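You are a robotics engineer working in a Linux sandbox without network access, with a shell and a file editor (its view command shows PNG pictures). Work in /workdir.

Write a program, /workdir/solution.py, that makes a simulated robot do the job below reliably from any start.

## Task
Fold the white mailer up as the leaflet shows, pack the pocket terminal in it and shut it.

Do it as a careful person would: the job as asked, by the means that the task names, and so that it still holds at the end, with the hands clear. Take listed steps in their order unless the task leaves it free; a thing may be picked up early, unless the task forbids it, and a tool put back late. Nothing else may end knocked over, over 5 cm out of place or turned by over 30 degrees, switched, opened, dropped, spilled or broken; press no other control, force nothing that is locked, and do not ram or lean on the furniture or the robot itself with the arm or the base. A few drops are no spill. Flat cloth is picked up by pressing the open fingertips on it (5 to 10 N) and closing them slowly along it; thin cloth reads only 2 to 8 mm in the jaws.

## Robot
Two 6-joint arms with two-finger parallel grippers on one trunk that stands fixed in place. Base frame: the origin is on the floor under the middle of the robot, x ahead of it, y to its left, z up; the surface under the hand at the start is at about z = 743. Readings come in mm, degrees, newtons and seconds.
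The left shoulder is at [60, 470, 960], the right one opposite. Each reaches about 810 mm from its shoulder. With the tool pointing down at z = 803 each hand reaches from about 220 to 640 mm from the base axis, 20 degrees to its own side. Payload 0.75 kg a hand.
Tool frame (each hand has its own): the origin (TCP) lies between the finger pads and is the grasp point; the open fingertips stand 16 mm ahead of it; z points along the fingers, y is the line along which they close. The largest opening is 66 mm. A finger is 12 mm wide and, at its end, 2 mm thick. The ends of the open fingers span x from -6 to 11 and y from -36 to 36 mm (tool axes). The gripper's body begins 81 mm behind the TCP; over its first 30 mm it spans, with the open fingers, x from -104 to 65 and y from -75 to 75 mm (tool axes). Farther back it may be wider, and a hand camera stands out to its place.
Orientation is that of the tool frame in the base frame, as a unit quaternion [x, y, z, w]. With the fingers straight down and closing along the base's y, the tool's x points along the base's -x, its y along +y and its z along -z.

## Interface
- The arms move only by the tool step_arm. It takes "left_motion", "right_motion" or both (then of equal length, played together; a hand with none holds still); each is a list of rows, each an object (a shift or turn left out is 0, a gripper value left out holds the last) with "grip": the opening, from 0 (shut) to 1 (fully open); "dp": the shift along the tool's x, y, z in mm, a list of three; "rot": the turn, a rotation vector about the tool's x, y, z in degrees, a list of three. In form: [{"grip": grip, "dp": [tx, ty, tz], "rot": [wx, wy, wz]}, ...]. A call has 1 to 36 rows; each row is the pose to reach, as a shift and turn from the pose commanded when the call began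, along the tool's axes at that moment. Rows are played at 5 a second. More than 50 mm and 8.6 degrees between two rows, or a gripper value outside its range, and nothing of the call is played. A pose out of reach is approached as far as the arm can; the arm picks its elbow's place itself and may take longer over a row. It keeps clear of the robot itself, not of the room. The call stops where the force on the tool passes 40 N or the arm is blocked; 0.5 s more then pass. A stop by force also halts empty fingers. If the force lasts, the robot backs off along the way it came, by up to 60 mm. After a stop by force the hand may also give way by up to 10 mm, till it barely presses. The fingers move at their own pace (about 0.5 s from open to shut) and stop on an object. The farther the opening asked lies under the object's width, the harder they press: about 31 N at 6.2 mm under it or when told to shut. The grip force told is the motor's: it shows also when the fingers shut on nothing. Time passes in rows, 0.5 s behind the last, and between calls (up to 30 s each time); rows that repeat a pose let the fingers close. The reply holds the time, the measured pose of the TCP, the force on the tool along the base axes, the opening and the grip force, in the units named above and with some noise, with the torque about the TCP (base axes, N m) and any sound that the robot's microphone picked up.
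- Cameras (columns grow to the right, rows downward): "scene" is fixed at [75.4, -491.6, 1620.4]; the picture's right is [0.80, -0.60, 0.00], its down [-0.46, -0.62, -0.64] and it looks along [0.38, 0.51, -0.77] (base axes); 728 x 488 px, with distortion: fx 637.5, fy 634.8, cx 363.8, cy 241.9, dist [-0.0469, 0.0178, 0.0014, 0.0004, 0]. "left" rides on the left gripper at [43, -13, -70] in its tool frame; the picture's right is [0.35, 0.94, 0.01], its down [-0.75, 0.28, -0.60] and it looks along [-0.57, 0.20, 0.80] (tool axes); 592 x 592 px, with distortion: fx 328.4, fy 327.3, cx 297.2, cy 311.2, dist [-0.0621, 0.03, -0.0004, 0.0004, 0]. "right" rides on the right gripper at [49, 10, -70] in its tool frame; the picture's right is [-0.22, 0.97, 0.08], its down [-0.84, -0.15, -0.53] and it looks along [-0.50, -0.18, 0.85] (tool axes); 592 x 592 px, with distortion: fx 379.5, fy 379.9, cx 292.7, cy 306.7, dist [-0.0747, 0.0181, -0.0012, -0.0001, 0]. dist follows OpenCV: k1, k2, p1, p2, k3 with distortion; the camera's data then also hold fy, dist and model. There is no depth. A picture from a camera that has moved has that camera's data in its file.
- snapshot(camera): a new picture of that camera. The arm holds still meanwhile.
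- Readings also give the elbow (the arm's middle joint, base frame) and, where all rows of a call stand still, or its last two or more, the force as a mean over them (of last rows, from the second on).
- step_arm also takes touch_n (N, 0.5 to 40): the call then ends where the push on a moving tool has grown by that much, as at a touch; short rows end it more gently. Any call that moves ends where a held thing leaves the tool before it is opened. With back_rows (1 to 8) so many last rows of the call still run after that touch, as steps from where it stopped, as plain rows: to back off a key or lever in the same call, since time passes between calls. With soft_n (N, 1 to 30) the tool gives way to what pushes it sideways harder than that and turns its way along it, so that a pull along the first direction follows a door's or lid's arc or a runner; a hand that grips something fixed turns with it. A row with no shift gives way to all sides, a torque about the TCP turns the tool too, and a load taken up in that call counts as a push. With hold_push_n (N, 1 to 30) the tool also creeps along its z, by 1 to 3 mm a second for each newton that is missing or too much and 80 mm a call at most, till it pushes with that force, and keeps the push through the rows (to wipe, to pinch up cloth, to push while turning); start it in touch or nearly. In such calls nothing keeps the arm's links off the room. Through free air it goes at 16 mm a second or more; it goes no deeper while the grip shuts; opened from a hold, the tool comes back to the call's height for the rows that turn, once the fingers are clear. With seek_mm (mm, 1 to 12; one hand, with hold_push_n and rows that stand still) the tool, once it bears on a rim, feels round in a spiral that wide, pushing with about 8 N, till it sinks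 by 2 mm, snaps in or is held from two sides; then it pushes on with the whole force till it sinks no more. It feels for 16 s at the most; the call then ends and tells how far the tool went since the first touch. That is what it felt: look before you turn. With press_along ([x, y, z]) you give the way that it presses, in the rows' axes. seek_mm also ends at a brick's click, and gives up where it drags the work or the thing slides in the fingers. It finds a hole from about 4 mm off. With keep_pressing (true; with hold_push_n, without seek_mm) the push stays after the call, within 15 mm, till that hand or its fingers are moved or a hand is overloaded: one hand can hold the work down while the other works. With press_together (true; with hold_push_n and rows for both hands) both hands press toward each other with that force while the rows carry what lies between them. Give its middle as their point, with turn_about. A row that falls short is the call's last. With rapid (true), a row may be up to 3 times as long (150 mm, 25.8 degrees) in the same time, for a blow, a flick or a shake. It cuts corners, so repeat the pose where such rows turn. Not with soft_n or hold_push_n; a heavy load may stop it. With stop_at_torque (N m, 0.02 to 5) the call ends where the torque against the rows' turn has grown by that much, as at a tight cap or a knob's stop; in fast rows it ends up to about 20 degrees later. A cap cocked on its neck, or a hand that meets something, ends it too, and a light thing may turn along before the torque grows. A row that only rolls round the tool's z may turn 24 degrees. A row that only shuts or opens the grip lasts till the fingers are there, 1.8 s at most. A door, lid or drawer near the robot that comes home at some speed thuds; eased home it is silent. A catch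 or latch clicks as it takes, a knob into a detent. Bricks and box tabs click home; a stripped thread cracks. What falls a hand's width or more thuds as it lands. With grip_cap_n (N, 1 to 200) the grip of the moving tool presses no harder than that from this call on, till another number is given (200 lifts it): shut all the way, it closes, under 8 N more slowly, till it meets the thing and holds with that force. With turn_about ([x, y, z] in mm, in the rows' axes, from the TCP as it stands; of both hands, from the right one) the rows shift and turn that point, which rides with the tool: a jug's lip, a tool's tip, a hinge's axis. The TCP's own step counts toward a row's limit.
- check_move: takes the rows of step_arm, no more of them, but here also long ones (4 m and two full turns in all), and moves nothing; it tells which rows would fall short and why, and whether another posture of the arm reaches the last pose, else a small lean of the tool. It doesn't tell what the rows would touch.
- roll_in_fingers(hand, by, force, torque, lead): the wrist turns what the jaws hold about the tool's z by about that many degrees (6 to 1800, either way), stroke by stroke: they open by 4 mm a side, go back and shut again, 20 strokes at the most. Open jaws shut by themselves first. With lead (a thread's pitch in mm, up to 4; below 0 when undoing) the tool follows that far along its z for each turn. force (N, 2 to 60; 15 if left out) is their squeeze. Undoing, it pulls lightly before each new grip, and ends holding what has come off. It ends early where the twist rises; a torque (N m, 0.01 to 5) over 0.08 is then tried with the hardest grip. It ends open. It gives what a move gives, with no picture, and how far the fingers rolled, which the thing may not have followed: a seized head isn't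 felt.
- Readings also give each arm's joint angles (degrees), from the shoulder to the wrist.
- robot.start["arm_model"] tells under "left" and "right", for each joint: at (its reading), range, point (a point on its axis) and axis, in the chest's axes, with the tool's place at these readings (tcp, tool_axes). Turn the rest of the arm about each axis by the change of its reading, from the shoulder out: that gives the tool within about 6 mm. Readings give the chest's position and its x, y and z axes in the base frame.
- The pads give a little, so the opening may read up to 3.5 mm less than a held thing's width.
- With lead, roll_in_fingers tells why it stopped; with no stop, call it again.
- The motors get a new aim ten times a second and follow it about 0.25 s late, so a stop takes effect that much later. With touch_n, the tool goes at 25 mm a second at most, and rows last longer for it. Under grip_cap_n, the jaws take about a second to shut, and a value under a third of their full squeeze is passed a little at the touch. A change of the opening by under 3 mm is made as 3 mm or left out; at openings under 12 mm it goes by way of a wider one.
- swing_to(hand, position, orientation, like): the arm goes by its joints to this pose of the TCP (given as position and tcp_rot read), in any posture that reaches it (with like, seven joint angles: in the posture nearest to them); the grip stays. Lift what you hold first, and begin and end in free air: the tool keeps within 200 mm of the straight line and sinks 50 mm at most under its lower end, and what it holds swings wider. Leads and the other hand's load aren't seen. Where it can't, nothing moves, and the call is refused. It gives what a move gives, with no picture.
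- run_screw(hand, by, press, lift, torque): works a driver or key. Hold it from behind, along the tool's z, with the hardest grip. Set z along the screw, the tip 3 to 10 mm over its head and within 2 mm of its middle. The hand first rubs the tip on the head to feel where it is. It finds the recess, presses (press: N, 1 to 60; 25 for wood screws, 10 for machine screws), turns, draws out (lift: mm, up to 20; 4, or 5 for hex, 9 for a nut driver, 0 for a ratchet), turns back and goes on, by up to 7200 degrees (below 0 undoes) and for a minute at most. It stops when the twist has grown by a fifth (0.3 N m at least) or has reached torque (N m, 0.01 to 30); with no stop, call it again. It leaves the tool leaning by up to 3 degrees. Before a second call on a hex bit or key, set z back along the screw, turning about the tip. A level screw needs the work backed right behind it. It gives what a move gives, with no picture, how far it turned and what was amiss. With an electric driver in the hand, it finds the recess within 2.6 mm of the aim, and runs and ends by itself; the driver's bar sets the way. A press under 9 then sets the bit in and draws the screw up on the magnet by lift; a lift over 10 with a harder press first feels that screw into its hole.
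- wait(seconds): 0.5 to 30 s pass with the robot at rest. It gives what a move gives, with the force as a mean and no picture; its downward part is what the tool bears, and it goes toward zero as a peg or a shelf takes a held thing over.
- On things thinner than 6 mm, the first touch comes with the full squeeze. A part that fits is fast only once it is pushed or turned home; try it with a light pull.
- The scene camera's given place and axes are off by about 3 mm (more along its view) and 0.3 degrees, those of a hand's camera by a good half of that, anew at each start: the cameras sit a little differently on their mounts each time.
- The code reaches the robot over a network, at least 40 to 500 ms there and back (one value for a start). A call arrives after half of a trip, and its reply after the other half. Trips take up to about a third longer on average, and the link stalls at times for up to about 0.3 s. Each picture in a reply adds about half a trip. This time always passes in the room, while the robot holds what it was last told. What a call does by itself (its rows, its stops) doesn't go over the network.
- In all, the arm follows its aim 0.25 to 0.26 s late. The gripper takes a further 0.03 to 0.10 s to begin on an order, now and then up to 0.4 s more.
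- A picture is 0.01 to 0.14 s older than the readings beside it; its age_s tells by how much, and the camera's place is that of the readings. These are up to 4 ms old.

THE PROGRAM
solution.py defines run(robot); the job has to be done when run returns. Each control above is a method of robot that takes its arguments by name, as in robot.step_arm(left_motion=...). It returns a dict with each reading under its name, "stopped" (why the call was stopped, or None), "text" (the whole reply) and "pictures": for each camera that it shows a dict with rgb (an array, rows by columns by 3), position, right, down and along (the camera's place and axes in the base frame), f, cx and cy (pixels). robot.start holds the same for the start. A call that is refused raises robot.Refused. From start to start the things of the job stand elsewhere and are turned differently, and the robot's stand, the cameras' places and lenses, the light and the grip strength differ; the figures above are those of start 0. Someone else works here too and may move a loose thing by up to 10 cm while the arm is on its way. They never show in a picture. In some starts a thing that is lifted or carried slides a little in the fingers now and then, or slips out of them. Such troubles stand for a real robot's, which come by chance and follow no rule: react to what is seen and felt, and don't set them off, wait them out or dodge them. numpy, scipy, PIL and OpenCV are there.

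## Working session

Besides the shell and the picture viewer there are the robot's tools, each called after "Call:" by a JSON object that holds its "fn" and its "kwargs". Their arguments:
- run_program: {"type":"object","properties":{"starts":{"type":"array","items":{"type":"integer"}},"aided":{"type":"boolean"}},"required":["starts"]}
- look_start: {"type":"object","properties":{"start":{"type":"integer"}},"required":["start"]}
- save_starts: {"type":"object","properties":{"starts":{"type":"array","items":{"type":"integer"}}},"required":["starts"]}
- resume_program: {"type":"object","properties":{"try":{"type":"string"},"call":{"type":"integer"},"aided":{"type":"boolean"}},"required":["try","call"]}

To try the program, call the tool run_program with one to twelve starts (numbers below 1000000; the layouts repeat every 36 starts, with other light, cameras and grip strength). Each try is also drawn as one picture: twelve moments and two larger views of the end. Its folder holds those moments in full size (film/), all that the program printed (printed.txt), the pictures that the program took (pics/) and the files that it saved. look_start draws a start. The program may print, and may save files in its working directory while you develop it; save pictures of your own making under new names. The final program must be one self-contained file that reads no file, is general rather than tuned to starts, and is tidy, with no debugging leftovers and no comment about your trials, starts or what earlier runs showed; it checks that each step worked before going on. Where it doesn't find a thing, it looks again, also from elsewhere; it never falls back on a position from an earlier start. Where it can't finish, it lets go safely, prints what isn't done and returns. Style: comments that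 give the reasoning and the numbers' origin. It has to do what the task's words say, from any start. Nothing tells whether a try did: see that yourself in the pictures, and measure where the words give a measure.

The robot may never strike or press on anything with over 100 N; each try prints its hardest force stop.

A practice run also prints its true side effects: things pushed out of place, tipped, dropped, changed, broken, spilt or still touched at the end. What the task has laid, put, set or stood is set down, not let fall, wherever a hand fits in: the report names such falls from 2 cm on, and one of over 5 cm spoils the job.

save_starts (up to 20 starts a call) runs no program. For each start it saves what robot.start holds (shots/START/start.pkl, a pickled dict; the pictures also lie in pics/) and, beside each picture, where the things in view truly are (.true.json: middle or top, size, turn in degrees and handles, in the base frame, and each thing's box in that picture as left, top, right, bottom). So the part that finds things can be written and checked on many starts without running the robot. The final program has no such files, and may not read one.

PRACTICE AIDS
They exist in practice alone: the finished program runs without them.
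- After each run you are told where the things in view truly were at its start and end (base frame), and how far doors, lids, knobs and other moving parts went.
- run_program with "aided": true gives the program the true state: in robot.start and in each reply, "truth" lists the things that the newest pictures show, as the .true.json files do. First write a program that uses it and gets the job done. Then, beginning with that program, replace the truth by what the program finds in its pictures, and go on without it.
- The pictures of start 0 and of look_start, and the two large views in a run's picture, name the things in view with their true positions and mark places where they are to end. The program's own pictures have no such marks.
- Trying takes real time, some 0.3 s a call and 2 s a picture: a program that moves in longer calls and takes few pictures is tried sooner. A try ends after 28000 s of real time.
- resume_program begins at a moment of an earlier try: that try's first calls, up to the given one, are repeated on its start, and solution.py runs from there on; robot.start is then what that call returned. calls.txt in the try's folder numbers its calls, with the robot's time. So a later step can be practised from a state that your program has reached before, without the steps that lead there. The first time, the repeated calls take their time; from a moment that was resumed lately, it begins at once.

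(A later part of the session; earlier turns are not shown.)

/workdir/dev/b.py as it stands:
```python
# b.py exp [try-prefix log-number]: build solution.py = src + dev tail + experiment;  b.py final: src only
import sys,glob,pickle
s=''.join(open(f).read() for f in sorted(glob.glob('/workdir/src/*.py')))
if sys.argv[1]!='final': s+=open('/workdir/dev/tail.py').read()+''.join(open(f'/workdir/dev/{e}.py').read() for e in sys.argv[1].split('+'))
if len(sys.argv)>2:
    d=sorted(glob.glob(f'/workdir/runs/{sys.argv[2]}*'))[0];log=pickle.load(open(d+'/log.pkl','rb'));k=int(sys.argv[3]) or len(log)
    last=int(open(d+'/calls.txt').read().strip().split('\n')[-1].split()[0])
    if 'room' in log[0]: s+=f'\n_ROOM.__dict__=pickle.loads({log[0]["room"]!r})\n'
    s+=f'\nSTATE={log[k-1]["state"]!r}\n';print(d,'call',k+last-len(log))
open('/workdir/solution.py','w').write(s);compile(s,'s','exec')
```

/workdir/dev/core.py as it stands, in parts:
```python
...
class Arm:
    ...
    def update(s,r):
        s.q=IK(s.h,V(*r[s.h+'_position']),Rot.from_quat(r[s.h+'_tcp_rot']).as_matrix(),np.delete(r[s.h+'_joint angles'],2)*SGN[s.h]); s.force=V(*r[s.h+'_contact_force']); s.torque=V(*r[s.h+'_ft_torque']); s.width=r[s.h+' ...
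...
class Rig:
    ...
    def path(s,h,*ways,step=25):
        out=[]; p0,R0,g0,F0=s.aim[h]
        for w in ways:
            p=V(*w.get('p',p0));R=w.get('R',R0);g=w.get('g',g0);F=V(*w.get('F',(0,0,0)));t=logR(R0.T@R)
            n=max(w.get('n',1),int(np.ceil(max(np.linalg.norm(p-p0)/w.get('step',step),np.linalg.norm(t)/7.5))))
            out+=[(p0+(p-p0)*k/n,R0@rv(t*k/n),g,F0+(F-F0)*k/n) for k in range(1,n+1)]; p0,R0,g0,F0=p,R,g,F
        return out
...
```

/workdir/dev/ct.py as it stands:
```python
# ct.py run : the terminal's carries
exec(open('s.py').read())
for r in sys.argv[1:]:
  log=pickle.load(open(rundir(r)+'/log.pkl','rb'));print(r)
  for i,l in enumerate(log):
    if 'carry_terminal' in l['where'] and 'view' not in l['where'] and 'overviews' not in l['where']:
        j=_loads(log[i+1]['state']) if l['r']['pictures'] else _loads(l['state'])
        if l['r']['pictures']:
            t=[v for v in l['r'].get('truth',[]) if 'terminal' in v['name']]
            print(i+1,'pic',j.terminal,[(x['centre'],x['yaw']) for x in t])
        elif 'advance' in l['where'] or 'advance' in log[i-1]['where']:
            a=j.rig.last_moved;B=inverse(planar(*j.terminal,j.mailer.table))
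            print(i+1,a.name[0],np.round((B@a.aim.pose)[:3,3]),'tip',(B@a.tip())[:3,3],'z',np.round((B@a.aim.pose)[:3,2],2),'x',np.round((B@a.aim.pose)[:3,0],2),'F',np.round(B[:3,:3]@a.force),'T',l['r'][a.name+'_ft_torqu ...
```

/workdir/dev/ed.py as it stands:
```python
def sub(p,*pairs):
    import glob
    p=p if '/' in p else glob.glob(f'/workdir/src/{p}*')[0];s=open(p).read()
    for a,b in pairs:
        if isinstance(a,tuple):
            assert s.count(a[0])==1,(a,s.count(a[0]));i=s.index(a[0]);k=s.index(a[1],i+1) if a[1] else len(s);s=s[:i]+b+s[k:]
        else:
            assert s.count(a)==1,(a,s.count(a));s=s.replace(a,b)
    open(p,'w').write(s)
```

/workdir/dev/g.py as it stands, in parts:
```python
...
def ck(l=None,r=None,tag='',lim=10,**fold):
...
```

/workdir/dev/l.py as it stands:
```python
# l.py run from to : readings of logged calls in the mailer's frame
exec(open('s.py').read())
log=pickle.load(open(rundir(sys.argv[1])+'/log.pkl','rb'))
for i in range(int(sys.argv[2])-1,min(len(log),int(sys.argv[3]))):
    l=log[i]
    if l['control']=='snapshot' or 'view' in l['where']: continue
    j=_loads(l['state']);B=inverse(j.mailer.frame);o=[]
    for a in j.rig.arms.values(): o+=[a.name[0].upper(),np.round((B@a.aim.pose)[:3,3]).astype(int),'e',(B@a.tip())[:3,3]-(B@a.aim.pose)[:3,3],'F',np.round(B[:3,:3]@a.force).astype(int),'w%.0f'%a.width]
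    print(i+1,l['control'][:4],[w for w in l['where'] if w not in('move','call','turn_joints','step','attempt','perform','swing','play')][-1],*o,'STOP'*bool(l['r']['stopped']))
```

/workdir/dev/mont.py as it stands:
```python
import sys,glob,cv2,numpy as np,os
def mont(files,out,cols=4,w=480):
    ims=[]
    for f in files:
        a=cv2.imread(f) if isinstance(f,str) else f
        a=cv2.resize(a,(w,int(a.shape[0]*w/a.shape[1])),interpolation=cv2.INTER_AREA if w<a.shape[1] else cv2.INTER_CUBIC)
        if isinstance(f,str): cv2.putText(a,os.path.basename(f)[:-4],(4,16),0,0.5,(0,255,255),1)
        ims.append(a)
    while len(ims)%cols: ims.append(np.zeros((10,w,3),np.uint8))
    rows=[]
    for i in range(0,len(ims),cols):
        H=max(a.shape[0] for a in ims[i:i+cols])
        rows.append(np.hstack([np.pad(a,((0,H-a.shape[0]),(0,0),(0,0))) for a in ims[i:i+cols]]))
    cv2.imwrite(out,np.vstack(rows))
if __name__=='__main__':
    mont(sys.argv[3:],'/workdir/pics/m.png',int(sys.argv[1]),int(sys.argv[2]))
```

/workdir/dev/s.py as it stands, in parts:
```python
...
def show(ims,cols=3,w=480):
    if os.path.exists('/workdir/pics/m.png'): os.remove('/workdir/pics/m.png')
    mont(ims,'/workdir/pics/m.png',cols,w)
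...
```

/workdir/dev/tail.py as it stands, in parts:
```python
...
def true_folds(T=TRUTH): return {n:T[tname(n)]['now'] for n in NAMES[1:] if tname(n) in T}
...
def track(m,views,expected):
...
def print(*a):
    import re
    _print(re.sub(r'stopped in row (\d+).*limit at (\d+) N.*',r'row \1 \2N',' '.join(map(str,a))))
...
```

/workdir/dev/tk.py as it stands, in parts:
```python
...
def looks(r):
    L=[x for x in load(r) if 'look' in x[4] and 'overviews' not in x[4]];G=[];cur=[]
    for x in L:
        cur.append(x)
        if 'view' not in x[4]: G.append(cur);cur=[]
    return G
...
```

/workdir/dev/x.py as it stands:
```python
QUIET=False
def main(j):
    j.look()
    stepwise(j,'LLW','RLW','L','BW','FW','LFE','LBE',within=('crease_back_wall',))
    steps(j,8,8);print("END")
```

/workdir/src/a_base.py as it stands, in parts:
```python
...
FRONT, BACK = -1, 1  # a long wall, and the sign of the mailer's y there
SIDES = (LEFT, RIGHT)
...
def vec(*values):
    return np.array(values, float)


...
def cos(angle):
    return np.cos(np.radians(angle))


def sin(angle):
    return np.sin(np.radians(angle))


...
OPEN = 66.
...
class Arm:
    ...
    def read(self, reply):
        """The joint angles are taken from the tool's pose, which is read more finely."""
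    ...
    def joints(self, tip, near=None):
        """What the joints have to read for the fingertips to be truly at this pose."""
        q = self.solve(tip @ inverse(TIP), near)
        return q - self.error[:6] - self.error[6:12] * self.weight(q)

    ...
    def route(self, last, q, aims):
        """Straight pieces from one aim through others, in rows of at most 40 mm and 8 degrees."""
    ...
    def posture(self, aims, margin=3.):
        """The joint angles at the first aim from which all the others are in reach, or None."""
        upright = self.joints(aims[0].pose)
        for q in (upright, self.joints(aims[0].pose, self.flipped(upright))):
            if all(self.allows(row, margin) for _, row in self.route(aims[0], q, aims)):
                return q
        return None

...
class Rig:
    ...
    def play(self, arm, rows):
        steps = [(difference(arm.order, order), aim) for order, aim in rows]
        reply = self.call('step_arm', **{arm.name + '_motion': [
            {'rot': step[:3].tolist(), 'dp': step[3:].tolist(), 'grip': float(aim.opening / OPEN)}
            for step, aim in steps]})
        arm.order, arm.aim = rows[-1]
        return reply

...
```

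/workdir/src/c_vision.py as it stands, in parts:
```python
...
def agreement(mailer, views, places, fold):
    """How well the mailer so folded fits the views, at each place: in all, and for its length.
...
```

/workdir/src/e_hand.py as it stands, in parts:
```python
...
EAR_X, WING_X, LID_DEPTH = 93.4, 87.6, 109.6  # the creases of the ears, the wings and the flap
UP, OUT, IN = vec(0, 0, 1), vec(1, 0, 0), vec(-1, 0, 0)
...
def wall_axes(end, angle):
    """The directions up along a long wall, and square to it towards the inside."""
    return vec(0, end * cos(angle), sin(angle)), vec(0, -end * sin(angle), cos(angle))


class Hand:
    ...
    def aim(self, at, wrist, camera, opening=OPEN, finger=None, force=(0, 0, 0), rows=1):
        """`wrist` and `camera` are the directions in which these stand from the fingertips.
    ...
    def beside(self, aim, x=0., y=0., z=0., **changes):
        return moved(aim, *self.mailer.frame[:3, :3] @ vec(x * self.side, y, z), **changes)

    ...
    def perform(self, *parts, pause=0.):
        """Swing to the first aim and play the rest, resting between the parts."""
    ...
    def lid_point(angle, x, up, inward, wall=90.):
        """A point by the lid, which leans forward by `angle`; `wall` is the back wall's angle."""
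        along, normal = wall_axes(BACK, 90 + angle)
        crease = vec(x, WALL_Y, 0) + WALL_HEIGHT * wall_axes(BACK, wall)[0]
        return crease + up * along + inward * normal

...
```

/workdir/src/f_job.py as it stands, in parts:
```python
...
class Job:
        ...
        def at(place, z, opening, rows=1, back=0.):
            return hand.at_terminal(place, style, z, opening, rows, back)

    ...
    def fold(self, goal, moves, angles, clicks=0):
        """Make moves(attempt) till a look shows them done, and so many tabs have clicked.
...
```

```bash
cd /workdir/dev && python - <<'E'
from ed import sub
sub('e',("""        # azimuth. They keep the hand behind the lid and within the arm's reach.
        table = np.array(((45, 118, 54, 65, 27), (70, 85, 68, 62, 36), (90, 70, 73, 59, 41),""",
"""        # azimuth. They keep the hand behind the lid and within the arm's reach. The fingers begin
        # under the wing: from the notch below it they would meet its edge and bend it back.
        table = np.array(((45, 116, 92, 70, 18), (70, 100, 84, 64, 33), (90, 70, 73, 59, 41),"""),
("before, after = at(min(rest, 75), 15), at(80, 16)","before, after = at(min(rest, 75), 20), at(80, 16)"),
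("""        self.perform([at(200, 110, -16, 44), at(WING_X + 33, 60, -16, 44, 2),
                      *map(sweep, range(0, 181, 18)),""","""        # Begin well behind the lid, as the wing may have been bent back.
        self.perform([at(200, 110, -36, 44), at(WING_X + 25, 60, -36, 44, 2),
                      *map(sweep, range(-36, 181, 18)),"""))
sub('b',("""        self.play = {name: (-45, 115) for name in self.fold if name == 'lid' or name[0] == 'ear'}""",
"""        self.play = {name: (-45, 115) for name in self.fold
                     if name == 'lid' or name[0] in ('ear', 'wing')}"""))
E
cat te.py tk.py; sed -i "s/'FW','LFE','LBE'/'LBE','ROW'/" x.py; python b.py x 087_start226 156
```

```text
# te.py runs... : sequential replay of all looks through the current tracker, errors only
exec(open('tk.py').read().split("if __name__")[0])
def replay(runs):
    m=None;out=[];t0=time.process_time();Q=[]
    for r in runs.split('+'):
        r,_,upto=r.partition(':')
        log=pickle.load(open(rundir(r)+'/log.pkl','rb'));clicks=[i for i,l in enumerate(log) if 'click' in l['r']['text']];nl=0
        for G in looks(r):
            n=G[-1][0];j=G[-1][3]
            if upto and n>int(upto): break
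            if m is None: m=Mailer(j.mailer.place,j.mailer.table)
            m.place=j.mailer.place;m.table=j.mailer.table
            while nl<len(clicks) and clicks[nl]<n: m.lock((1,-1)[nl]);nl+=1
            T={};[T.update(x[2]) for x in G];tf=true_folds(T);views=[x[1]() for x in G]
            ok=track(m,views,j.expected);e=m.place-fine_place(T)-j.offset if 'white mailer' in T else np.zeros(3)
            Q.append(agreement(m,views,m.place,m.fold)[1][0])
            bad=' '.join(f'{abbr(k)}={m.fold[k]:.0f}({a:.0f})' for k,a in tf.items() if abs(a-m.fold[k])>7)
            if bad or not ok or abs(e).max()>2.5: out.append(f'{n}{"" if ok else " LOST"} {e if abs(e).max()>2.5 else ""} {bad}')
    return f'{runs} n={len(Q)} q {min(Q):.2f}..{max(Q):.2f} {time.process_time()-t0:.0f}s: '+' | '.join(out)
if __name__=='__main__':
    import multiprocessing as mp
    with mp.Pool(2) as p:
        for o in p.imap(replay,sys.argv[1:]): print(o)
# tk.py run [from to] [draw log numbers...]: replay the looks of a run through the tracker
exec(open('s.py').read())
def looks(r):
    L=[x for x in load(r) if 'look' in x[4] and 'overviews' not in x[4]];G=[];cur=[]
    for x in L:
        cur.append(x)
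        if 'view' not in x[4]: G.append(cur);cur=[]
    return G
def draw(m,views):
    ims=[]
    for v in views:
        im=np.uint8(np.clip(v.rgb*200,0,255))[...,::-1].copy();fr=m.panel_frames();e=folded(fr,EDGE,EDGE_PANEL)
        s=unhidden(fr,e,apply(inverse(m.frame),v.camera()[:3,3]))
        for p in v.pixels(apply(m.frame,e[s])): cv2.circle(im,tuple(np.int32(p*8)),10,(0,0,255),-1,cv2.LINE_AA,3)
        ims.append(im)
    return ims
def fine_place(T):
    p=true_place(T);Y=[p[2]]
    for n,d in(('left outer wall',-90),('back wall',0)):
        if n in T: a=T[n]['axis'];Y.append(wrap(atan2(a[1],a[0])+d))
    return vec(*p[:2],np.mean(Y))
if __name__=='__main__':
    a=sys.argv;ims=[];fold=None
    for G in looks(a[1]):
        n=G[-1][0];j=G[-1][3];m=j.mailer
        if len(a)>3 and not int(a[2])<=n<=int(a[3]): continue
        T={};[T.update(x[2]) for x in G];tf=true_folds(T);views=[x[1]() for x in G]
        if fold: m.fold=fold
        exp=getattr(j,'expected',None)
        if exp is None: exp={k:v+7 for k,v in tf.items() if abs(v-m.fold[k])>25};exp.update({k:55 for k in(('wall',1),('wall',-1)) if m.fold[k]<25 and n>90})
        t0=time.time();ok=track(m,views,exp);fold=m.fold
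        print(n,ok,'q%.2f'%getattr(m,'quality',0),'%.1fs'%(time.time()-t0),m.place-fine_place(T)-j.offset if T else m.place,' '.join(f'{abbr(k)}={v:.0f}'+(f'({tf[k]:.0f})' if k in tf and abs(tf[k]-v)>3 else '' if k in tf else '?') for k,v in m.fold.items() if abs(v)>3 or abs(tf.get(k,0))>3))
        if str(n) in a[4:]: ims+=draw(m,views)
    if ims: show(ims,3,560)
/workdir/runs/087_start226 call 156
```

Call:
{"fn": "resume_program", "kwargs": {"try": "087_start226", "call": 156, "aided": true}}

```text
start 226: the program ran to its end; ended at 395 s after 119 calls; force stops 0; side effects: none; picture: runs/089_start226/film.png
truly, at the start (base frame, mm): white mailer middle [351.0, 158.0, 748.0], turned -90.0 degrees; pocket terminal middle [478.0, -152.0, 760.0], turned 125.0 degrees; white mailer inside top [355.0, 158.0, 749.0], turned -90.0 degrees; white mailer left outer wall middle [351.0, 280.0, 748.0], turned to 0.0 degrees (shut 90.0, open 0.0); white mailer left wall top middle [351.0, 308.0, 748.0], turned to 0.0 degrees (shut 90.0, open 0.0); white mailer left front ear middle [271.0, 276.0, 748.0], turned to -0.0 degrees (shut 90.0, open 0.0); white mailer left back ear middle [432.0, 275.0, 748.0], turned to 0.0 degrees (shut 90.0, open 0.0); white mailer front wall middle [269.0, 158.0, 748.0], turned to 0.0 degrees (shut 90.0, open 0.0); white mailer left inner wall middle [351.0, 336.0, 748.0], turned to 0.0 degrees (shut 90.0, open 0.0); white mailer back wall middle [433.0, 158.0, 748.0], turned to -0.0 degrees (shut 90.0, open 0.0); white mailer left lid wing middle [516.0, 264.0, 748.0], turned to 0.0 degrees (shut 90.0, open 0.0); white mailer right inner wall middle [350.0, -20.0, 748.0], turned to 0.0 degrees (shut 90.0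, open 0.0); white mailer lid middle [514.0, 157.0, 748.0], turned to -0.0 degrees (shut 90.0, open 0.0); white mailer right wall top middle [350.0, 7.0, 748.0], turned to 0.0 degrees (shut 90.0, open 0.0); white mailer right front ear middle [270.0, 40.0, 748.0], turned to -0.0 degrees (shut 90.0, open 0.0); white mailer right outer wall middle [350.0, 36.0, 748.0], turned to 0.0 degrees (shut 90.0, open 0.0)
truly, at the end (base frame, mm): white mailer middle [371.0, 53.0, 748.0], turned -90.0 degrees; pocket terminal middle [531.0, -226.0, 760.0], turned 0.0 degrees; white mailer inside top [375.0, 53.0, 749.0], turned -90.0 degrees; white mailer right lid wing middle [434.0, -54.0, 856.0], turned to 0.0 degrees (shut 90.0, open 0.0); white mailer left lid wing middle [434.0, 159.0, 856.0], turned to 1.4 degrees (shut 90.0, open 0.0); white mailer tuck flap middle [439.0, 53.0, 932.0], turned to -0.0 degrees (shut 90.0, open 0.0); white mailer right back ear middle [429.0, -65.0, 772.0], turned to -1.3 degrees (shut 90.0, open 0.0); white mailer left back ear middle [430.0, 171.0, 772.0], turned to -2.3 degrees (shut 90.0, open 0.0); white mailer lid middle [434.0, 53.0, 854.0], turned to 1.4 degrees (shut 90.0, open 0.0); white mailer left front ear middle [303.0, 168.0, 771.0], turned to -25.3 degrees (shut 90.0, open 0.0); white mailer left wall top middle [371.0, 203.0, 748.0], turned to 1.3 degrees (shut 90.0, open 0.0); white mailer left inner wall middle [371.0, 231.0, 749.0], turned to 0.5 degrees (shut 90.0, open 0.0); white mailer right wall top middle [370.0, -98.0, 748.0], turned to -0.5 degrees (shut 90.0, open 0.0); white mailer right inner wall middle [370.0, -125.0, 748.0], turned to 0.5 degrees (shut 90.0, open 0.0); white mailer left outer wall middle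 [371.0, 175.0, 748.0], turned to 0.0 degrees (shut 90.0, open 0.0); white mailer right front ear middle [303.0, -63.0, 771.0], turned to -25.3 degrees (shut 90.0, open 0.0)
truly, parts that move: white mailer left outer wall turns from 90 (shut) to 0 (open) degrees: 0 at the start, -1.6 to 0.1 on the way, 0 at the end; white mailer left wall top turns from 90 (shut) to 0 (open) degrees: 0 at the start, 0 to 1.3 on the way, 1.3 at the end; white mailer left front ear turns from 90 (shut) to 0 (open) degrees: -0 at the start, -25.3 to -0 on the way, -25.3 at the end; white mailer left back ear turns from 90 (shut) to 0 (open) degrees: 0 at the start, -15.9 to 7.6 on the way, -2.3 at the end; white mailer front wall turns from 90 (shut) to 0 (open) degrees: 0 at the start, 0 to 86.8 on the way, 86.8 at the end; white mailer left inner wall turns from 90 (shut) to 0 (open) degrees: 0 at the start, 0 to 0.5 on the way, 0.5 at the end; white mailer back wall turns from 90 (shut) to 0 (open) degrees: -0 at the start, -0 to 147 on the way, 85.1 at the end; white mailer left lid wing turns from 90 (shut) to 0 (open) degrees: 0 at the start, 0 to 4.2 on the way, 1.4 at the end
LW=0 LBE=8 ROW=0 RLW=0 [ 0 -1  0]
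9 r [162   0  63] [ 1  0 -1] F [-1  0  1] w66 L=-0? LLW=0 LBE=8 ROW=0 RLW=0 [ 0 -1  0]
13 r [162   0  15] [ 2 -2 -3] F [0 0 0] w66 L=-0? LLW=0 LBE=8 ROW=0 RLW=0 [ 0 -1  0]
17 r [162   0   3] [ 2 -3  1] F [ 4 -3  8] w65 L=-0? LLW=0 LBE=8 ROW=-0 RLW=0 [ 0 -1  0]
21 r [162   0   3] [ 1 -2  0] F [ 3 -3 17] w65 BW=44 L=-0? LLW=0 LBE=8 ROW=-0 RLW=0 [ 0 -1  0]
25 r [162   0   3] [ 1 -2  0] F [ 3 -3 25] w65 BW=44 L=-0? LLW=0 LBE=8 ROW=-0 RLW=0 [ 0 -1  0]
30 l [-236  140  113] [-4  2  0] F [ 1 -1  1] w0 BW=44 L=-0 LLW=0 LBE=8 ROW=-0 RLW=0 [ 0 -1  0]
34 l [-196  140   63] [ 2 -2 -1] F [ 0 -3  0] w0 BW=44 L=-0? LLW=0 LBE=8 ROW=-0 RLW=0 [ 0 -1  0]
38 l [-116  140   43] [ 1 -1 -1] F [-1 -3  2] w0 BW=44 L=-0 LLW=0 LBE=8 ROW=-0 RLW=0 [ 0 -1  0]
42 l [-110  109   69] [-1 -1 -3] F [ 1  4 -2] w0 BW=57 L=-0 LLW=3 LBE=8 ROW=2 RLW=0 [ 0 -1  0]
46 l [-101   90   76] [ 0 -2 -3] F [ 1  1 -1] w0 BW=67 L=1 LLW=4 LBE=8 ROW=2 RLW=0 [ 0 -1  0]
50 l [-83  71  75] [ 1 -2 -2] F [ 1  0 -2] w0 BW=80 L=1 LLW=2 LBE=8 ROW=2 RLW=0 [ 0 -1  0]
54 l [-70  54  70] [ 0 -4 -4] F [0 3 0] w0 BW=97 L=2 LLW=1 LBE=8 ROW=-0 RLW=0 [ 0 -1  0]
58 l [-70  39  66] [-1 -3 -4] F [ 2  4 -1] w0 BW=112 L=2 LLW=1 LBE=7 ROW=0 RLW=0 [ 0 -1  0]
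62 l [-70  25  58] [-1 -3 -4] F [ 1  5 -1] w0 BW=126 L=2 LLW=1 LBE=3 ROW=0 RLW=0 [ 0 -1  0]
66 l [-70  13  48] [-2 -2 -4] F [2 4 0] w0 BW=139 L=2 LLW=1 LBE=-1 ROW=-0 RLW=0 [ 0 -1  0]
70 l [-70   4  37] [-1  3  2] F [2 5 3] w0 BW=146 L=5 LLW=1 LBE=-10 ROW=-0 RLW=0 [ 0 -1  0]
75 l [-70  16  51] [ 0 -4 -3] F [-2 -2  1] w0 BW=136 L=3 LLW=1 LBE=-2 ROW=0 RLW=0 [ 0 -1  0]
79 l [-70  30  61] [ 0 -4 -2] F [-1 -2  1] w0 BW=120 L=2 LLW=1 LBE=-2 ROW=0 RLW=0 [ 0 -1  0]
83 l [-70  47  69] [ 0 -3 -1] F [-1 -4  1] w0 BW=103 L=2 LLW=1 LBE=-2 ROW=0 RLW=0 [ 0 -1  0]
87 l [-73  67  72] [-3  1  0] F [-3 -3  1] w0 BW=85 L=1 LLW=1 LBE=-2 ROW=0 RLW=0 [ 0 -1  0]
91 l [-85  88  72] [-3  2  0] F [ 0 -2  0] w0 BW=85 L=1 LLW=1 LBE=-2 ROW=0 RLW=0 [ 0 -1  0]
95 l [-175   88   92] [-3  0 -3] F [ 1  4 -2] w0 BW=85 L=1? LLW=1 LBE=-2 ROW=0 RLW=0 [ 0 -1  0]
99 l [-235   88  152] [-2  0 -3] F [0 4 0] w66 BW=85 L=1 LLW=1 LBE=-2 ROW=0 RLW=0 [ 0 -1  0]
103 r [162   0  13] [ 2 -6 -4] F [-1  1 -1] w66 BW=85 L=1 LLW=1 LBE=-2 ROW=0 RLW=0 [ 0 -1  0]
107 r [162   0  68] [ 0 -1 -2] F [ 0 -1 -1] w66 BW=85 L=1 LLW=1 LBE=-2 ROW=0 RLW=0 [ 0 -1  0]
111 r [189   0 113] [ 1  0 -1] F [-2  1 -1] w66 BW=85? L=1 LLW=1 LBE=-2 ROW=0 RLW=0 [ 0 -1  0]
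119 T [371  52 -90] q73 BW=84 LBE=0  
END
cpu 4 MB 209
```

```bash
cd /workdir/dev && python te.py 087_start226 087_start228 087_start220 084_start25 083_start68 085_start150 2>&1 | cut -c1-900
```

```text
087_start226 n=25 q 0.73..0.89 59s: 341  TF=26(54) | 390  TF=45(52)
087_start228 n=25 q 0.71..0.90 50s: 390 [ 1.3  3.1 -0.8] 
087_start220 n=23 q 0.73..0.91 45s: 343  TF=39(54)
084_start25 n=25 q 0.70..0.90 50s: 80  RLW=8(0) RBE=8(0) | 193  L=-7(1) | 301  LLW=-26(-16) | 315  LLW=-26(-17) | 360  TF=34(55)
083_start68 n=27 q 0.73..0.91 62s: 305  LLW=-26(-18) | 319  LLW=-26(-18) | 367  TF=28(54) | 419  TF=76(88)
085_start150 n=25 q 0.74..0.90 57s: 
```

```bash
cd /workdir/dev && python ct.py 087_start228 | cut -c1-200; cat ../runs/087_start228/printed.txt | cut -c1-200; cat ../runs/087_start225/printed.txt | cut -c1-200; ls ../runs/087_start225/pics | head -40; ls ../runs/087_start225/film
```

```text
087_start228
30 r [ -0.  -0. 109.] tip [  0.2  -0.5 108.5] z [ 0. -0. -1.] x [ 1. -0. -0.] F [0. 1. 2.] T [0.0, 0.0, 0.02] w 66.0 
31 pic [ 548. -154.   66.] [([550.0, -153.0, 744.0], -24.0)]
32 r [-0.  0. 72.] tip [ 0.4 -0.9 71.5] z [ 0. -0. -1.] x [ 1. -0. -0.] F [ 0. -0.  1.] T [-0.01, 0.01, 0.02] w 66.0 
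33 pic [ 549. -154.   66.] [([550.0, -153.0, 744.0], -24.0)]
34 r [-0.  0. 38.] tip [-0.1  0.2 37. ] z [ 0. -0. -1.] x [ 1. -0. -0.] F [ 1. -0.  0.] T [-0.05, 0.03, 0.02] w 66.0 
35 pic [ 549. -155.   66.] [([550.0, -153.0, 744.0], -24.0)]
36 r [ 0.  0. 14.] tip [ 0.4  0.5 14.4] z [-0. -0. -1.] x [ 1. -0.  0.] F [-0. -1. -0.] T [0.02, -0.01, -0.03] w 66.0 
37 r [ 0.  0. 14.] tip [ 0.3  0.1 13.9] z [-0. -0. -1.] x [ 1. -0.  0.] F [ 0. -0.  9.] T [-0.14, -0.14, -0.07] w 57.5 
315 r [-25.   0. 103.] tip [-26.2   0.2 102.3] z [ 0.3 -0.  -1. ] x [1.  0.  0.3] F [0. 0. 1.] T [-0.04, 0.02, -0.03] w 66.0 
316 pic [ 541. -230.   90.] [([544.0, -227.0, 744.0], 0.0)]
317 r [-15.   0.  67.] tip [-15.4   0.   67.2] z [ 0.3 -0.  -1. ] x [1.  0.  0.3] F [1. 0. 1.] T [-0.06, 0.03, 0.05] w 66.0 
318 pic [ 541. -231.   90.] [([544.0, -227.0, 744.0], 0.0)]
319 r [-6.  0. 34.] tip [-5.9  0.8 33.5] z [ 0.3 -0.  -1. ] x [1.  0.  0.3] F [-1.  3.  0.] T [0.01, 0.02, -0.03] w 66.0 
320 pic [ 541. -231.   90.] [([583.0, -269.0, 744.0], -2.0)]
335 r [-25.   0. 103.] tip [-24.4   1.2 102.3] z [ 0.3  0.  -1. ] x [-1.   0.  -0.3] F [ 1. -0.  1.] T [-0.03, 0.02, 0.01] w 66.0 
336 pic [ 580. -272.   87.] [([583.0, -269.0, 744.0], -2.0)]
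337 r [-15.  -0.  67.] tip [-15.    1.3  65.5] z [ 0.3  0.  -1. ] x [-1.   0.  -0.3] F [-0.  1. -0.] T [-0.04, 0.03, 0.06] w 66.0 
338 pic [ 580. -272.   87.] [([583.0, -269.0, 744.0], -2.0)]
339 r [-6.  0. 34.] tip [-6.3 -1.4 36.2] z [ 0.3  0.  -1. ] x [-1.   0.  -0.3] F [-1.  3.  1.] T [0.05, 0.03, -0.01] w 66.0 
340 pic [ 580. -272.   87.] [([583.0, -269.0, 744.0], -2.0)]
341 r [ 0.  0. 11.] tip [-0.5 -0.7 11.6] z [ 0.3  0.  -1. ] x [-1.   0.  -0.3] F [-2.  3.  1.] T [-0.01, 0.04, 0.0] w 66.0 
342 r [ 0.  0. 11.] tip [-0.3 -1.  11.5] z [ 0.3  0.  -1. ] x [-1.   0.  -0.3] F [-2.  2.  1.] T [0.19, -0.05, 0.01] w 57.7 
27 cal [397.5 231.6 -96.5] [ 0.5 -1.4] 3.3 7
52 rise -1 -0.9
63 rise -1 -1.6
98 cal [428.9  58.9 -88.3] [-1.1 -3.1] 3.7 20
104 rise -1 -1.6
124 rise 1 -3.0
  !! 276 ['heard: click, click']
  !! 291 ['heard: click, click']
packing the terminal: the terminal is not in sight
365 T [382  60 -89] q65 [ 2.9  1.9 -1.3] L=-1 TF=39(56)  
368 AGAIN [383  60 -89] q69 [ 4.1  2.3 -1.1] TF=52  
END
cpu 84
27 cal [321.7 178.9 -66.3] [ 0.7 -1.1] 1.5 7
54 rise -1 -1.0
65 rise -1 -2.3
100 cal [305.6  72.3 -92.3] [-1.4 -0.7] 1.3 20
106 rise -1 -1.8
126 rise 1 -0.8
000_left.json
000_left.png
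000_right.json
000_right.png
000_scene.json
000_scene.png
003_scene.json
003_scene.png
005_right.json
005_right.png
007_right.json
007_right.png
010_left.json
010_left.png
012_left.json
012_left.png
016_right.json
016_right.png
018_right.json
018_right.png
021_right.json
021_right.png
024_left.json
024_left.png
027_left.json
027_left.png
029_left.json
029_left.png
031_scene.json
031_scene.png
032_scene.json
032_scene.png
034_right.json
034_right.png
038_right.json
038_right.png
040_right.json
040_right.png
043_right.json
043_right.png
00_0s.png
01_25s.png
02_47s.png
03_67s.png
04_83s.png
05_101s.png
06_131s.png
07_155s.png
08_198s.png
09_243s.png
10_297s.png
11_341s.png
```

```bash
cd /workdir/dev && python tk.py 083_start68 360 370 367 | cut -c1-250
```

```text
367 True q0.00 1.3s [ 1.6 -0.3 -0.4] FW=88 BW=90 L=-1(-5) TF=44(54) LOW=90 LWT=90 LIW=90 LLW=0(-18) LFE=90 LBE=90 ROW=90 RWT=90 RIW=90 RFE=90 RBE=90
```

View /workdir/pics/m.png

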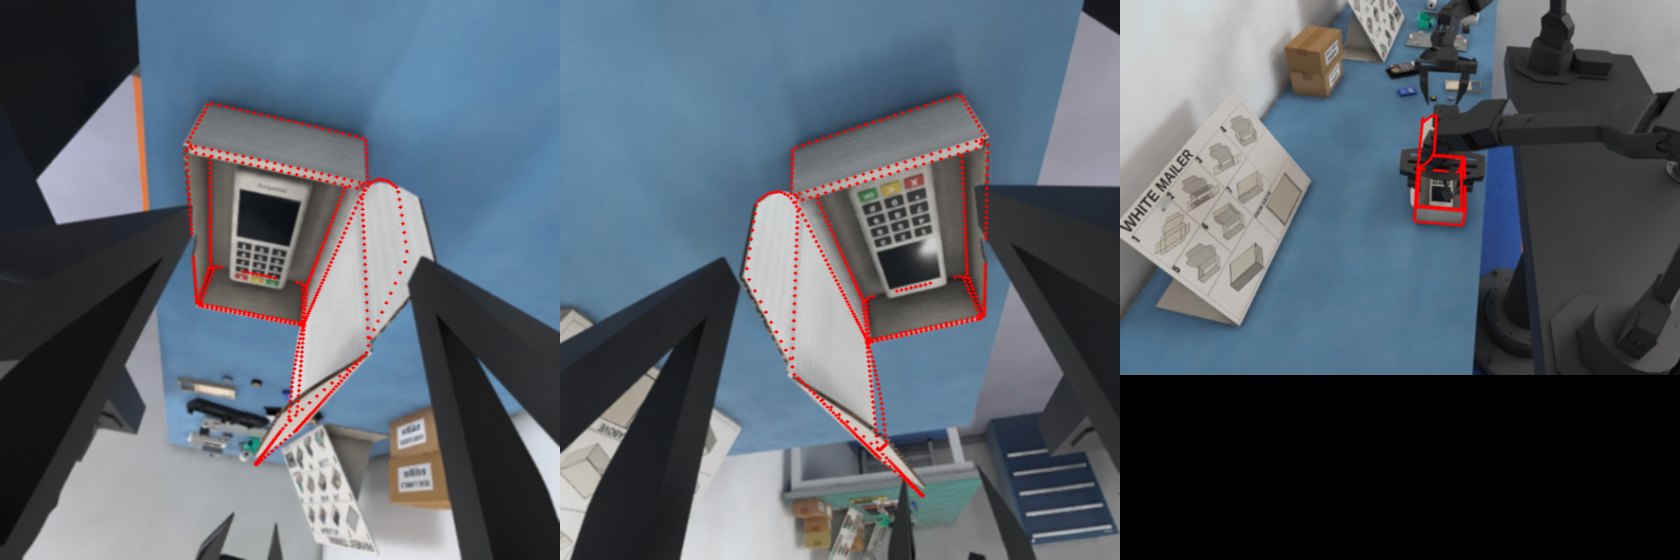

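```bash
cd /workdir/dev && cat > y.py <<'E'
exec(open('tk.py').read().split("if __name__")[0])
def f(r):
  out=[]
  for G in looks(r):
    j=G[-1][3]
    if j.expected.get('flap')!=58 or out: continue
    T={};[T.update(x[2]) for x in G];tf=true_folds(T);views=[x[1]() for x in G];m=j.mailer
    for s in SIDES: m.play['wing',s]=(-45,115)
    f0,p0=dict(m.fold),m.place
    out=[r,'true L %.0f TF %.0f'%(tf.get('lid',99),tf.get('flap',99))]
    for e in({'flap':58},{'lid':-3,'flap':55}):
        m.fold,m.place=dict(f0),p0;track(m,views,e);out+=['| %.0f %.0f q%.2f'%(m.fold['lid'],m.fold['flap'],agreement(m,views,m.place,m.fold)[1][0])]
  return ' '.join(out)
import multiprocessing as mp
with mp.Pool(2) as p:
    for o in p.imap(f,[os.path.basename(os.path.dirname(d)) for d in sorted(glob.glob('/workdir/runs/08[3457]*/log.pkl'))]): print(o)
E
python y.py 2>&1 | tail -30
```

```text
083_start14 true L -5 TF 54 | 5 28 q0.63 | -3 52 q0.80
083_start15 true L -6 TF 54 | -3 54 q0.76 | -3 52 q0.79
083_start16 true L -5 TF 56 | -3 53 q0.80 | -3 53 q0.82
083_start17 true L -6 TF 56 | -3 54 q0.79 | -3 53 q0.79
083_start19 true L -4 TF 55 | -3 55 q0.79 | -3 55 q0.79
083_start68 true L -5 TF 54 | -1 44 q0.70 | -3 54 q0.84
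084_start20 true L -6 TF 54 | -4 54 q0.81 | -3 52 q0.76
084_start23 true L -5 TF 52 | -3 51 q0.83 | -3 50 q0.83
084_start25 true L -5 TF 55 | -3 54 q0.79 | -3 54 q0.79
084_start26 true L -6 TF 56 | -4 56 q0.83 | -3 53 q0.81

084_start29 true L -6 TF 54 | -3 52 q0.77 | -3 52 q0.77
084_start34 true L -6 TF 54 | -3 53 q0.79 | -5 56 q0.81
085_start106 true L -6 TF 54 | -3 52 q0.78 | -5 56 q0.79
085_start137 true L -6 TF 54 | -3 52 q0.81 | -3 52 q0.81
085_start150 true L -5 TF 54 | -3 52 q0.82 | -3 52 q0.82
085_start181 true L -5 TF 55 | -4 55 q0.82 | -3 52 q0.80
085_start23 true L -5 TF 54 | -3 55 q0.83 | -3 54 q0.83
085_start28 true L -6 TF 54 | -3 52 q0.70 | -5 55 q0.71
087_start216 true L -6 TF 52 | -3 49 q0.78 | -3 49 q0.78
087_start219 true L -5 TF 54 | -3 53 q0.79 | -3 52 q0.79
087_start220 true L -4 TF 54 | -3 54 q0.83 | -3 54 q0.83
087_start221 true L -5 TF 55 | -3 53 q0.80 | -3 53 q0.80
087_start226 true L -4 TF 54 | -3 55 q0.79 | -3 55 q0.82
087_start228 true L -6 TF 56 | -1 39 q0.68 | -3 54 q0.78
```

```bash
cd /workdir/dev && python - <<'E'
from ed import sub
sub('f',("""self.fold_flap, {'flap': (58, 42)})""","""self.fold_flap, {'lid': (-5, 30), 'flap': (55, 42)})"""))
E
cat > y.py <<'E'
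from g import *
m=j.mailer;m.table=740
for p in((362,55,-88),(350,45,-92),(350,65,-84),(385,55,-88)):
  m.place=vec(*p)
  for tot in(36,44,50,60,75):
    m.fold['lid'],m.fold['flap']=-3,tot+3;o=[]
    for s in SIDES:
        h=j.hands[s];at=h.at_flap;aims=[h.beside(at(90,OPEN),150),at(75,OPEN),at(22,OPEN)];a=h.arm
        R=a.route(aims[0],a.joints(aims[0].pose),aims);M=np.array([np.minimum(q-a.LOWEST,a.HIGHEST-q) for _,q in R]).min(0)
        o+=[s,np.round(M).astype(int),np.round(R[0][1]).astype(int),np.round(R[-1][1]).astype(int),a.posture(aims) is not None]
    print(p,tot,*o)
E
python y.py; grep -n "reach" ../runs/087_start226/printed.txt; python l.py 087_start226 342 352 | cut -c1-200
```

```text
(362, 55, -88) 36 -1 [128  58  39  62  98   8] [-24 -15 139 -77  28 142] [ -44   12  118 -113   12  167] True 1 [119  44  54  99 108  41] [  40   -2  124   76   18 -134] [  53   26   96   66    8 -117] True
(362, 55, -88) 44 -1 [124  57  33   9 103 -46] [ -27  -17  145 -102   23  171] [ -46   13  122 -155   15  213] True 1 [116  44  48 -49 107  -5] [ 44  -2 130 119  13 180] [ 55  26 100 156   6 148] True
(362, 55, -88) 50 -1 [122  57  28 -14 103  13] [ -30  -17  150 -127   23 -162] [ -47   13  124 -172   21 -127] True 1 [114  44  44 -38 109  32] [ 46  -2 134 153  17 143] [ 56  26 103 186  12 115] True
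(362, 55, -88) 60 -1 [118  54  22 -23  92  49] [ -34  -13  156 -158   34 -126] [ -50   16  128 -185   33 -109] True 1 [111  42  38 -35  95  61] [ 50   1 140 178  31 114] [ 58  28 106 196  24 100] True
(362, 55, -88) 75 -1 [114  48  16 -26  61  73] [ -40    3  162 -175   65 -102] [ -52   22  130 -191   52  -96] True 1 [108  38  33   3  70  77] [  54   12  145 -172   56   98] [  60   32  109 -162   42   89] True
(350, 45, -92) 36 -1 [127  57  41  69  95  13] [-24 -13 137 -77  31 144] [ -44   13  117 -106   15  162] True 1 [117  47  48  97 107  44] [  44   -7  130   78   11 -131] [  55   23  102   74    2 -121] True
(350, 45, -92) 44 -1 [124  57  35  29 100 -30] [-26 -15 143 -98  26 170] [ -46   13  121 -144   16  205] True 1 [113  47  43 -76 112  24] [ 49  -7 135 153   9 151] [ 57  23 105 204   8 104] True
(350, 45, -92) 50 -1 [122  56  30  -1  99   9] [ -28  -15  148 -119   27 -166] [ -48   14  124 -164   21 -133] True 1 [111  47  39  -1 110  58] [  52   -6  139 -176   16  117] [  58   23  107 -152   15   97] True
(350, 45, -92) 60 -1 [118  54  23 -16  90  43] [ -32  -11  155 -149   36 -132] [ -50   16  127 -179   33 -113] True 1 [108  44  34  12  94  74] [  57   -2  144 -163   32  101] [  61   26  110 -151   27   91] True
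(350, 45, -92) 75 -1 [114  47  17 -21  61  71] [ -36    4  161 -167   65 -104] [ -53   23  130 -186   52  -98] True 1 [105  39  30  16  67  82] [  62   10  148 -159   59   93] [  63   31  112 -153   45   85] True
(350, 65, -84) 36 -1 [125  61  34  38 104 -13] [-27 -22 144 -76  22 136] [ -46    9  123 -137   10  188] True 1 [119  43  56 100 104  40] [  40    0  122   75   22 -135] [  53   27   94   67   11 -120] True
(350, 65, -84) 44 -1 [121  60  28 -30 110 -81] [ -32  -23  150 -109   16  173] [ -48   10  126 -177   16  231] True 1 [116  44  50  45 107 -12] [  43   -1  128  109   17 -173] [  55   26   99  130    7 -187] True
(350, 65, -84) 50 -1 [118  59  23 -35 104  26] [ -36  -23  155 -146   17 -149] [ -50   11  129 -189   22 -114] True 1 [114  43  46 -19 107  21] [ 45   0 132 139  19 154] [ 56  27 101 170  11 130] True
(350, 65, -84) 60 -1 [114  56  17 -36  91  62] [ -42  -18  161 -179   32 -113] [ -53   14  131 -196   35 -102] True 1 [111  42  40 -26  95  54] [ 48   2 138 167  31 121] [ 58  28 105 188  23 106] True
(350, 65, -84) 75 -1 [109  49  11   6  59  77] [-50   1 167 169  67 -98] [-56  21 134 161  55 -92] True 1 [108  37  34  -5  70  74] [  52   13  144 -180   56  101] [  60   33  108 -168   41   93] True
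(385, 55, -88) 36 -1 [130  55  43  72  97  16] [-22 -11 135 -77  29 143] [ -41   15  114 -103   14  159] True 1 [122  42  58 100 106  41] [  38    1  120   75   20 -134] [  50   28   92   61   11 -113] True
(385, 55, -88) 44 -1 [127  55  37  29 101 -29] [ -24  -13  141 -100   25  171] [ -43   15  118 -144   15  204] True 1 [119  42  51  46 106 -10] [  41    0  127  111   15 -174] [  52   28   97  129    6 -185] True
(385, 55, -88) 50 -1 [125  54  32  -3 101  11] [ -27  -13  146 -122   25 -164] [ -45   16  121 -164   20 -133] True 1 [117  42  47 -27 108  24] [ 43   1 131 143  18 151] [ 53  28  99 174  10 126] True
(385, 55, -88) 60 -1 [122  52  25 -17  91  45] [ -30   -9  153 -152   35 -130] [ -47   18  124 -180   31 -113] True 1 [114  41  41 -29  96  57] [ 46   4 137 171  30 118] [ 55  29 103 191  22 104] True
(385, 55, -88) 75 -1 [118  46  19 -21  63  71] [ -35    5  159 -170   63 -104] [ -49   24  127 -187   51  -97] True 1 [111  36  36  -2  71  75] [  50   13  142 -177   55  100] [  57   34  106 -166   40   91] True
8:folding the wings in: a place is out of the right arm's reach
342 step withdraw L [-153   10  166] e [ 0.4  1.1 -0. ] F [ 0  1 -2] w66 R [155  17 166] e [ 0.9 -0.8 -1.5] F [ 2 -2  0] w66 
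343 step withdraw L [-153   10  166] e [ 0.4  1.1 -0. ] F [ 0  0 -1] w66 R [175  18 237] e [ 0.5 -0.4 -2.9] F [ 0  1 -2] w66 
344 step withdraw L [-153   10  166] e [ 0.4  1.1 -0. ] F [ 0  0 -1] w66 R [225  18 287] e [ 0.4  0.  -0.9] F [ 1  0 -1] w66 
345 step withdraw L [-153   10  166] e [ 0.4  1.1 -0. ] F [ 0  0 -1] w66 R [295  18 327] e [ 1.7 -0.9 -1.5] F [0 0 0] w66 
346 step withdraw L [-153   10  166] e [ 0.4  1.1 -0. ] F [ 0  0 -2] w66 R [295  18 327] e [ 2.1 -1.7 -1.6] F [ 0  0 -1] w66 
347 step withdraw L [-174   10  237] e [-0.9 -0.2  0.1] F [ 0  1 -1] w66 R [295  18 327] e [ 2.1 -1.7 -1.6] F [ 0  0 -1] w66 
348 step withdraw L [-224   10  287] e [-1.3 -0.2  0.5] F [ 0  0 -1] w66 R [295  18 327] e [ 2.1 -1.7 -1.6] F [-1  1 -1] w66 
349 step withdraw L [-294   10  327] e [-1.3 -0.5 -0. ] F [ 0  0 -1] w66 R [295  18 327] e [ 2.1 -1.7 -1.6] F [-1  0 -1] w66 
```

```bash
cd /workdir/dev && cat > y.py <<'E'
from g import *
m=j.mailer;m.table=740;rng=np.random.default_rng(0)
def at_flap(self,radius,opening,beta):
    lid, flap = self.mailer.fold['lid'], self.mailer.fold['flap']
    along, normal = wall_axes(BACK, 90 + lid + flap)
    return self.aim(self.lid_point(lid, 25, LID_DEPTH, 0) + radius * along, cos(beta) * along + sin(beta) * OUT, OUT, opening)
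S=[(vec(rng.uniform(350,392),rng.uniform(41,69),rng.uniform(-93,-83)),rng.uniform(42,62),rng.uniform(730,752),rng.normal(size=(2,6))*[.7,.7,.7,2,2,2]) for _ in range(150)]
for beta in(25,35,45,55,62,70):
  o=[beta]
  for s in SIDES:
    h=j.hands[s];a=h.arm;fail=0;q5=[]
    for p,tot,t,e in S:
        m.place=p;m.table=t;m.fold['lid'],m.fold['flap']=-4,tot+4;a.error[:6]=e[SIDES.index(s)]
        aims=[h.beside(at_flap(h,90,OPEN,beta),150),at_flap(h,75,OPEN,beta),at_flap(h,22,OPEN,beta)]
        fail+=a.posture(aims) is None;q5.append(min(abs(q[4]) for _,q in a.route(aims[0],a.joints(aims[0].pose),aims)))
    o+=[s,'fail',fail,'q5',np.percentile(q5,[0,10,50])]
  print(*o)
  m.place=vec(365,55,-88);m.table=740;m.fold.update({n:90 for n in m.fold});m.fold['lid'],m.fold['flap']=-4,54;j.arms[-1].error[:]=0
  for r in(75,50,22): ck(l=at_flap(j.hands[-1],r,OPEN,beta),lim=15,RLW=0)
E
python y.py
```

```text
25 -1 fail 0 q5 [ 2.5 10.2 19.2] 1 fail 0 q5 [ 8.1 13.5 23.1]
 L[-63   8 117  79  27 -28]
 L[-60  11 117  85  25 -33]
 L[-57  15 115  92  22 -39]
35 -1 fail 0 q5 [ 0.   1.6 10.2] 1 fail 4 q5 [ 0.1  2.9 12.5]
 L[-58   5 123 110  16 -56]
 L[-55   9 122 124  15 -68]
 L[-52  13 120 138  15 -81]
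45 -1 fail 0 q5 [ 4.   8.9 17.5] 1 fail 1 q5 [ 0.   2.9 11.6]
 L[ -53    5  128  173   16 -115]
 L[ -50    9  126 -178   18 -123]!
 L[ -47   14  124 -171   21 -128]
55 -1 fail 0 q5 [15.8 22.7 29.8] 1 fail 0 q5 [10.  13.9 20.2]
 L[ -46    7  130 -152   27 -145]
 L[ -44   11  128 -149   30 -145]
 L[ -41   16  125 -147   33 -146]
62 -1 fail 0 q5 [26.7 33.3 39.2] 1 fail 0 q5 [20.5 23.9 29.8]
 L[ -42   10  130 -141   37 -152]
 L[ -40   14  128 -139   40 -152]
 L[ -37   19  124 -137   42 -152] c-1/LLW=13
70 -1 fail 0 q5 [39.1 44.6 49.5] 1 fail 0 q5 [31.5 35.3 40.6]
 L[ -38   13  129 -132   48 -156]
 L[ -36   18  126 -131   51 -155]
 L[ -34   23  122 -129   52 -155] f-1/LLW=-4 c-1/LLW=9
```

```bash
cd /workdir/dev && python - <<'E'
from ed import sub
sub('e',("cos(45) * along + sin(45) * OUT, OUT, opening, rows=rows)","cos(55) * along + sin(55) * OUT, OUT, opening, rows=rows)"))
E
ls ../runs/087_start225/pics/*.png | xargs -n1 basename | head -32 | tr '\n' ' '; cat > y.py <<'E'
from s import *
d='/workdir/runs/087_start225/pics/'
ims=[]
for n in('000_scene','005_right','007_right','016_right','050_right','052_right'):
    g=glob.glob(d+n[:3]+'*.png') if n[:2]=='05' else [d+n+'.png']
    if g: a=cv2.imread(g[0]);cv2.putText(a,os.path.basename(g[0]),(4,28),0,1,(0,255,255),2);ims.append(a)
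ims.append(cv2.imread('/workdir/runs/087_start225/film/11_341s.png'))
show(ims,3,560)
E
python y.py
```

```text
000_left.png 000_right.png 000_scene.png 003_scene.png 005_right.png 007_right.png 010_left.png 012_left.png 016_right.png 018_right.png 021_right.png 024_left.png 027_left.png 029_left.png 031_scene.png 032_scene.png 034_right.png 038_right.png 040_right.png 043_right.png 053_scene.png 055_left.png 057_right.png 059_scene.png 070_left.png 073_right.png 074_scene.png 084_left.png 086_right.png 087_scene.png 090_right.png 093_right.png xargs: basename: terminated by signal 13
```

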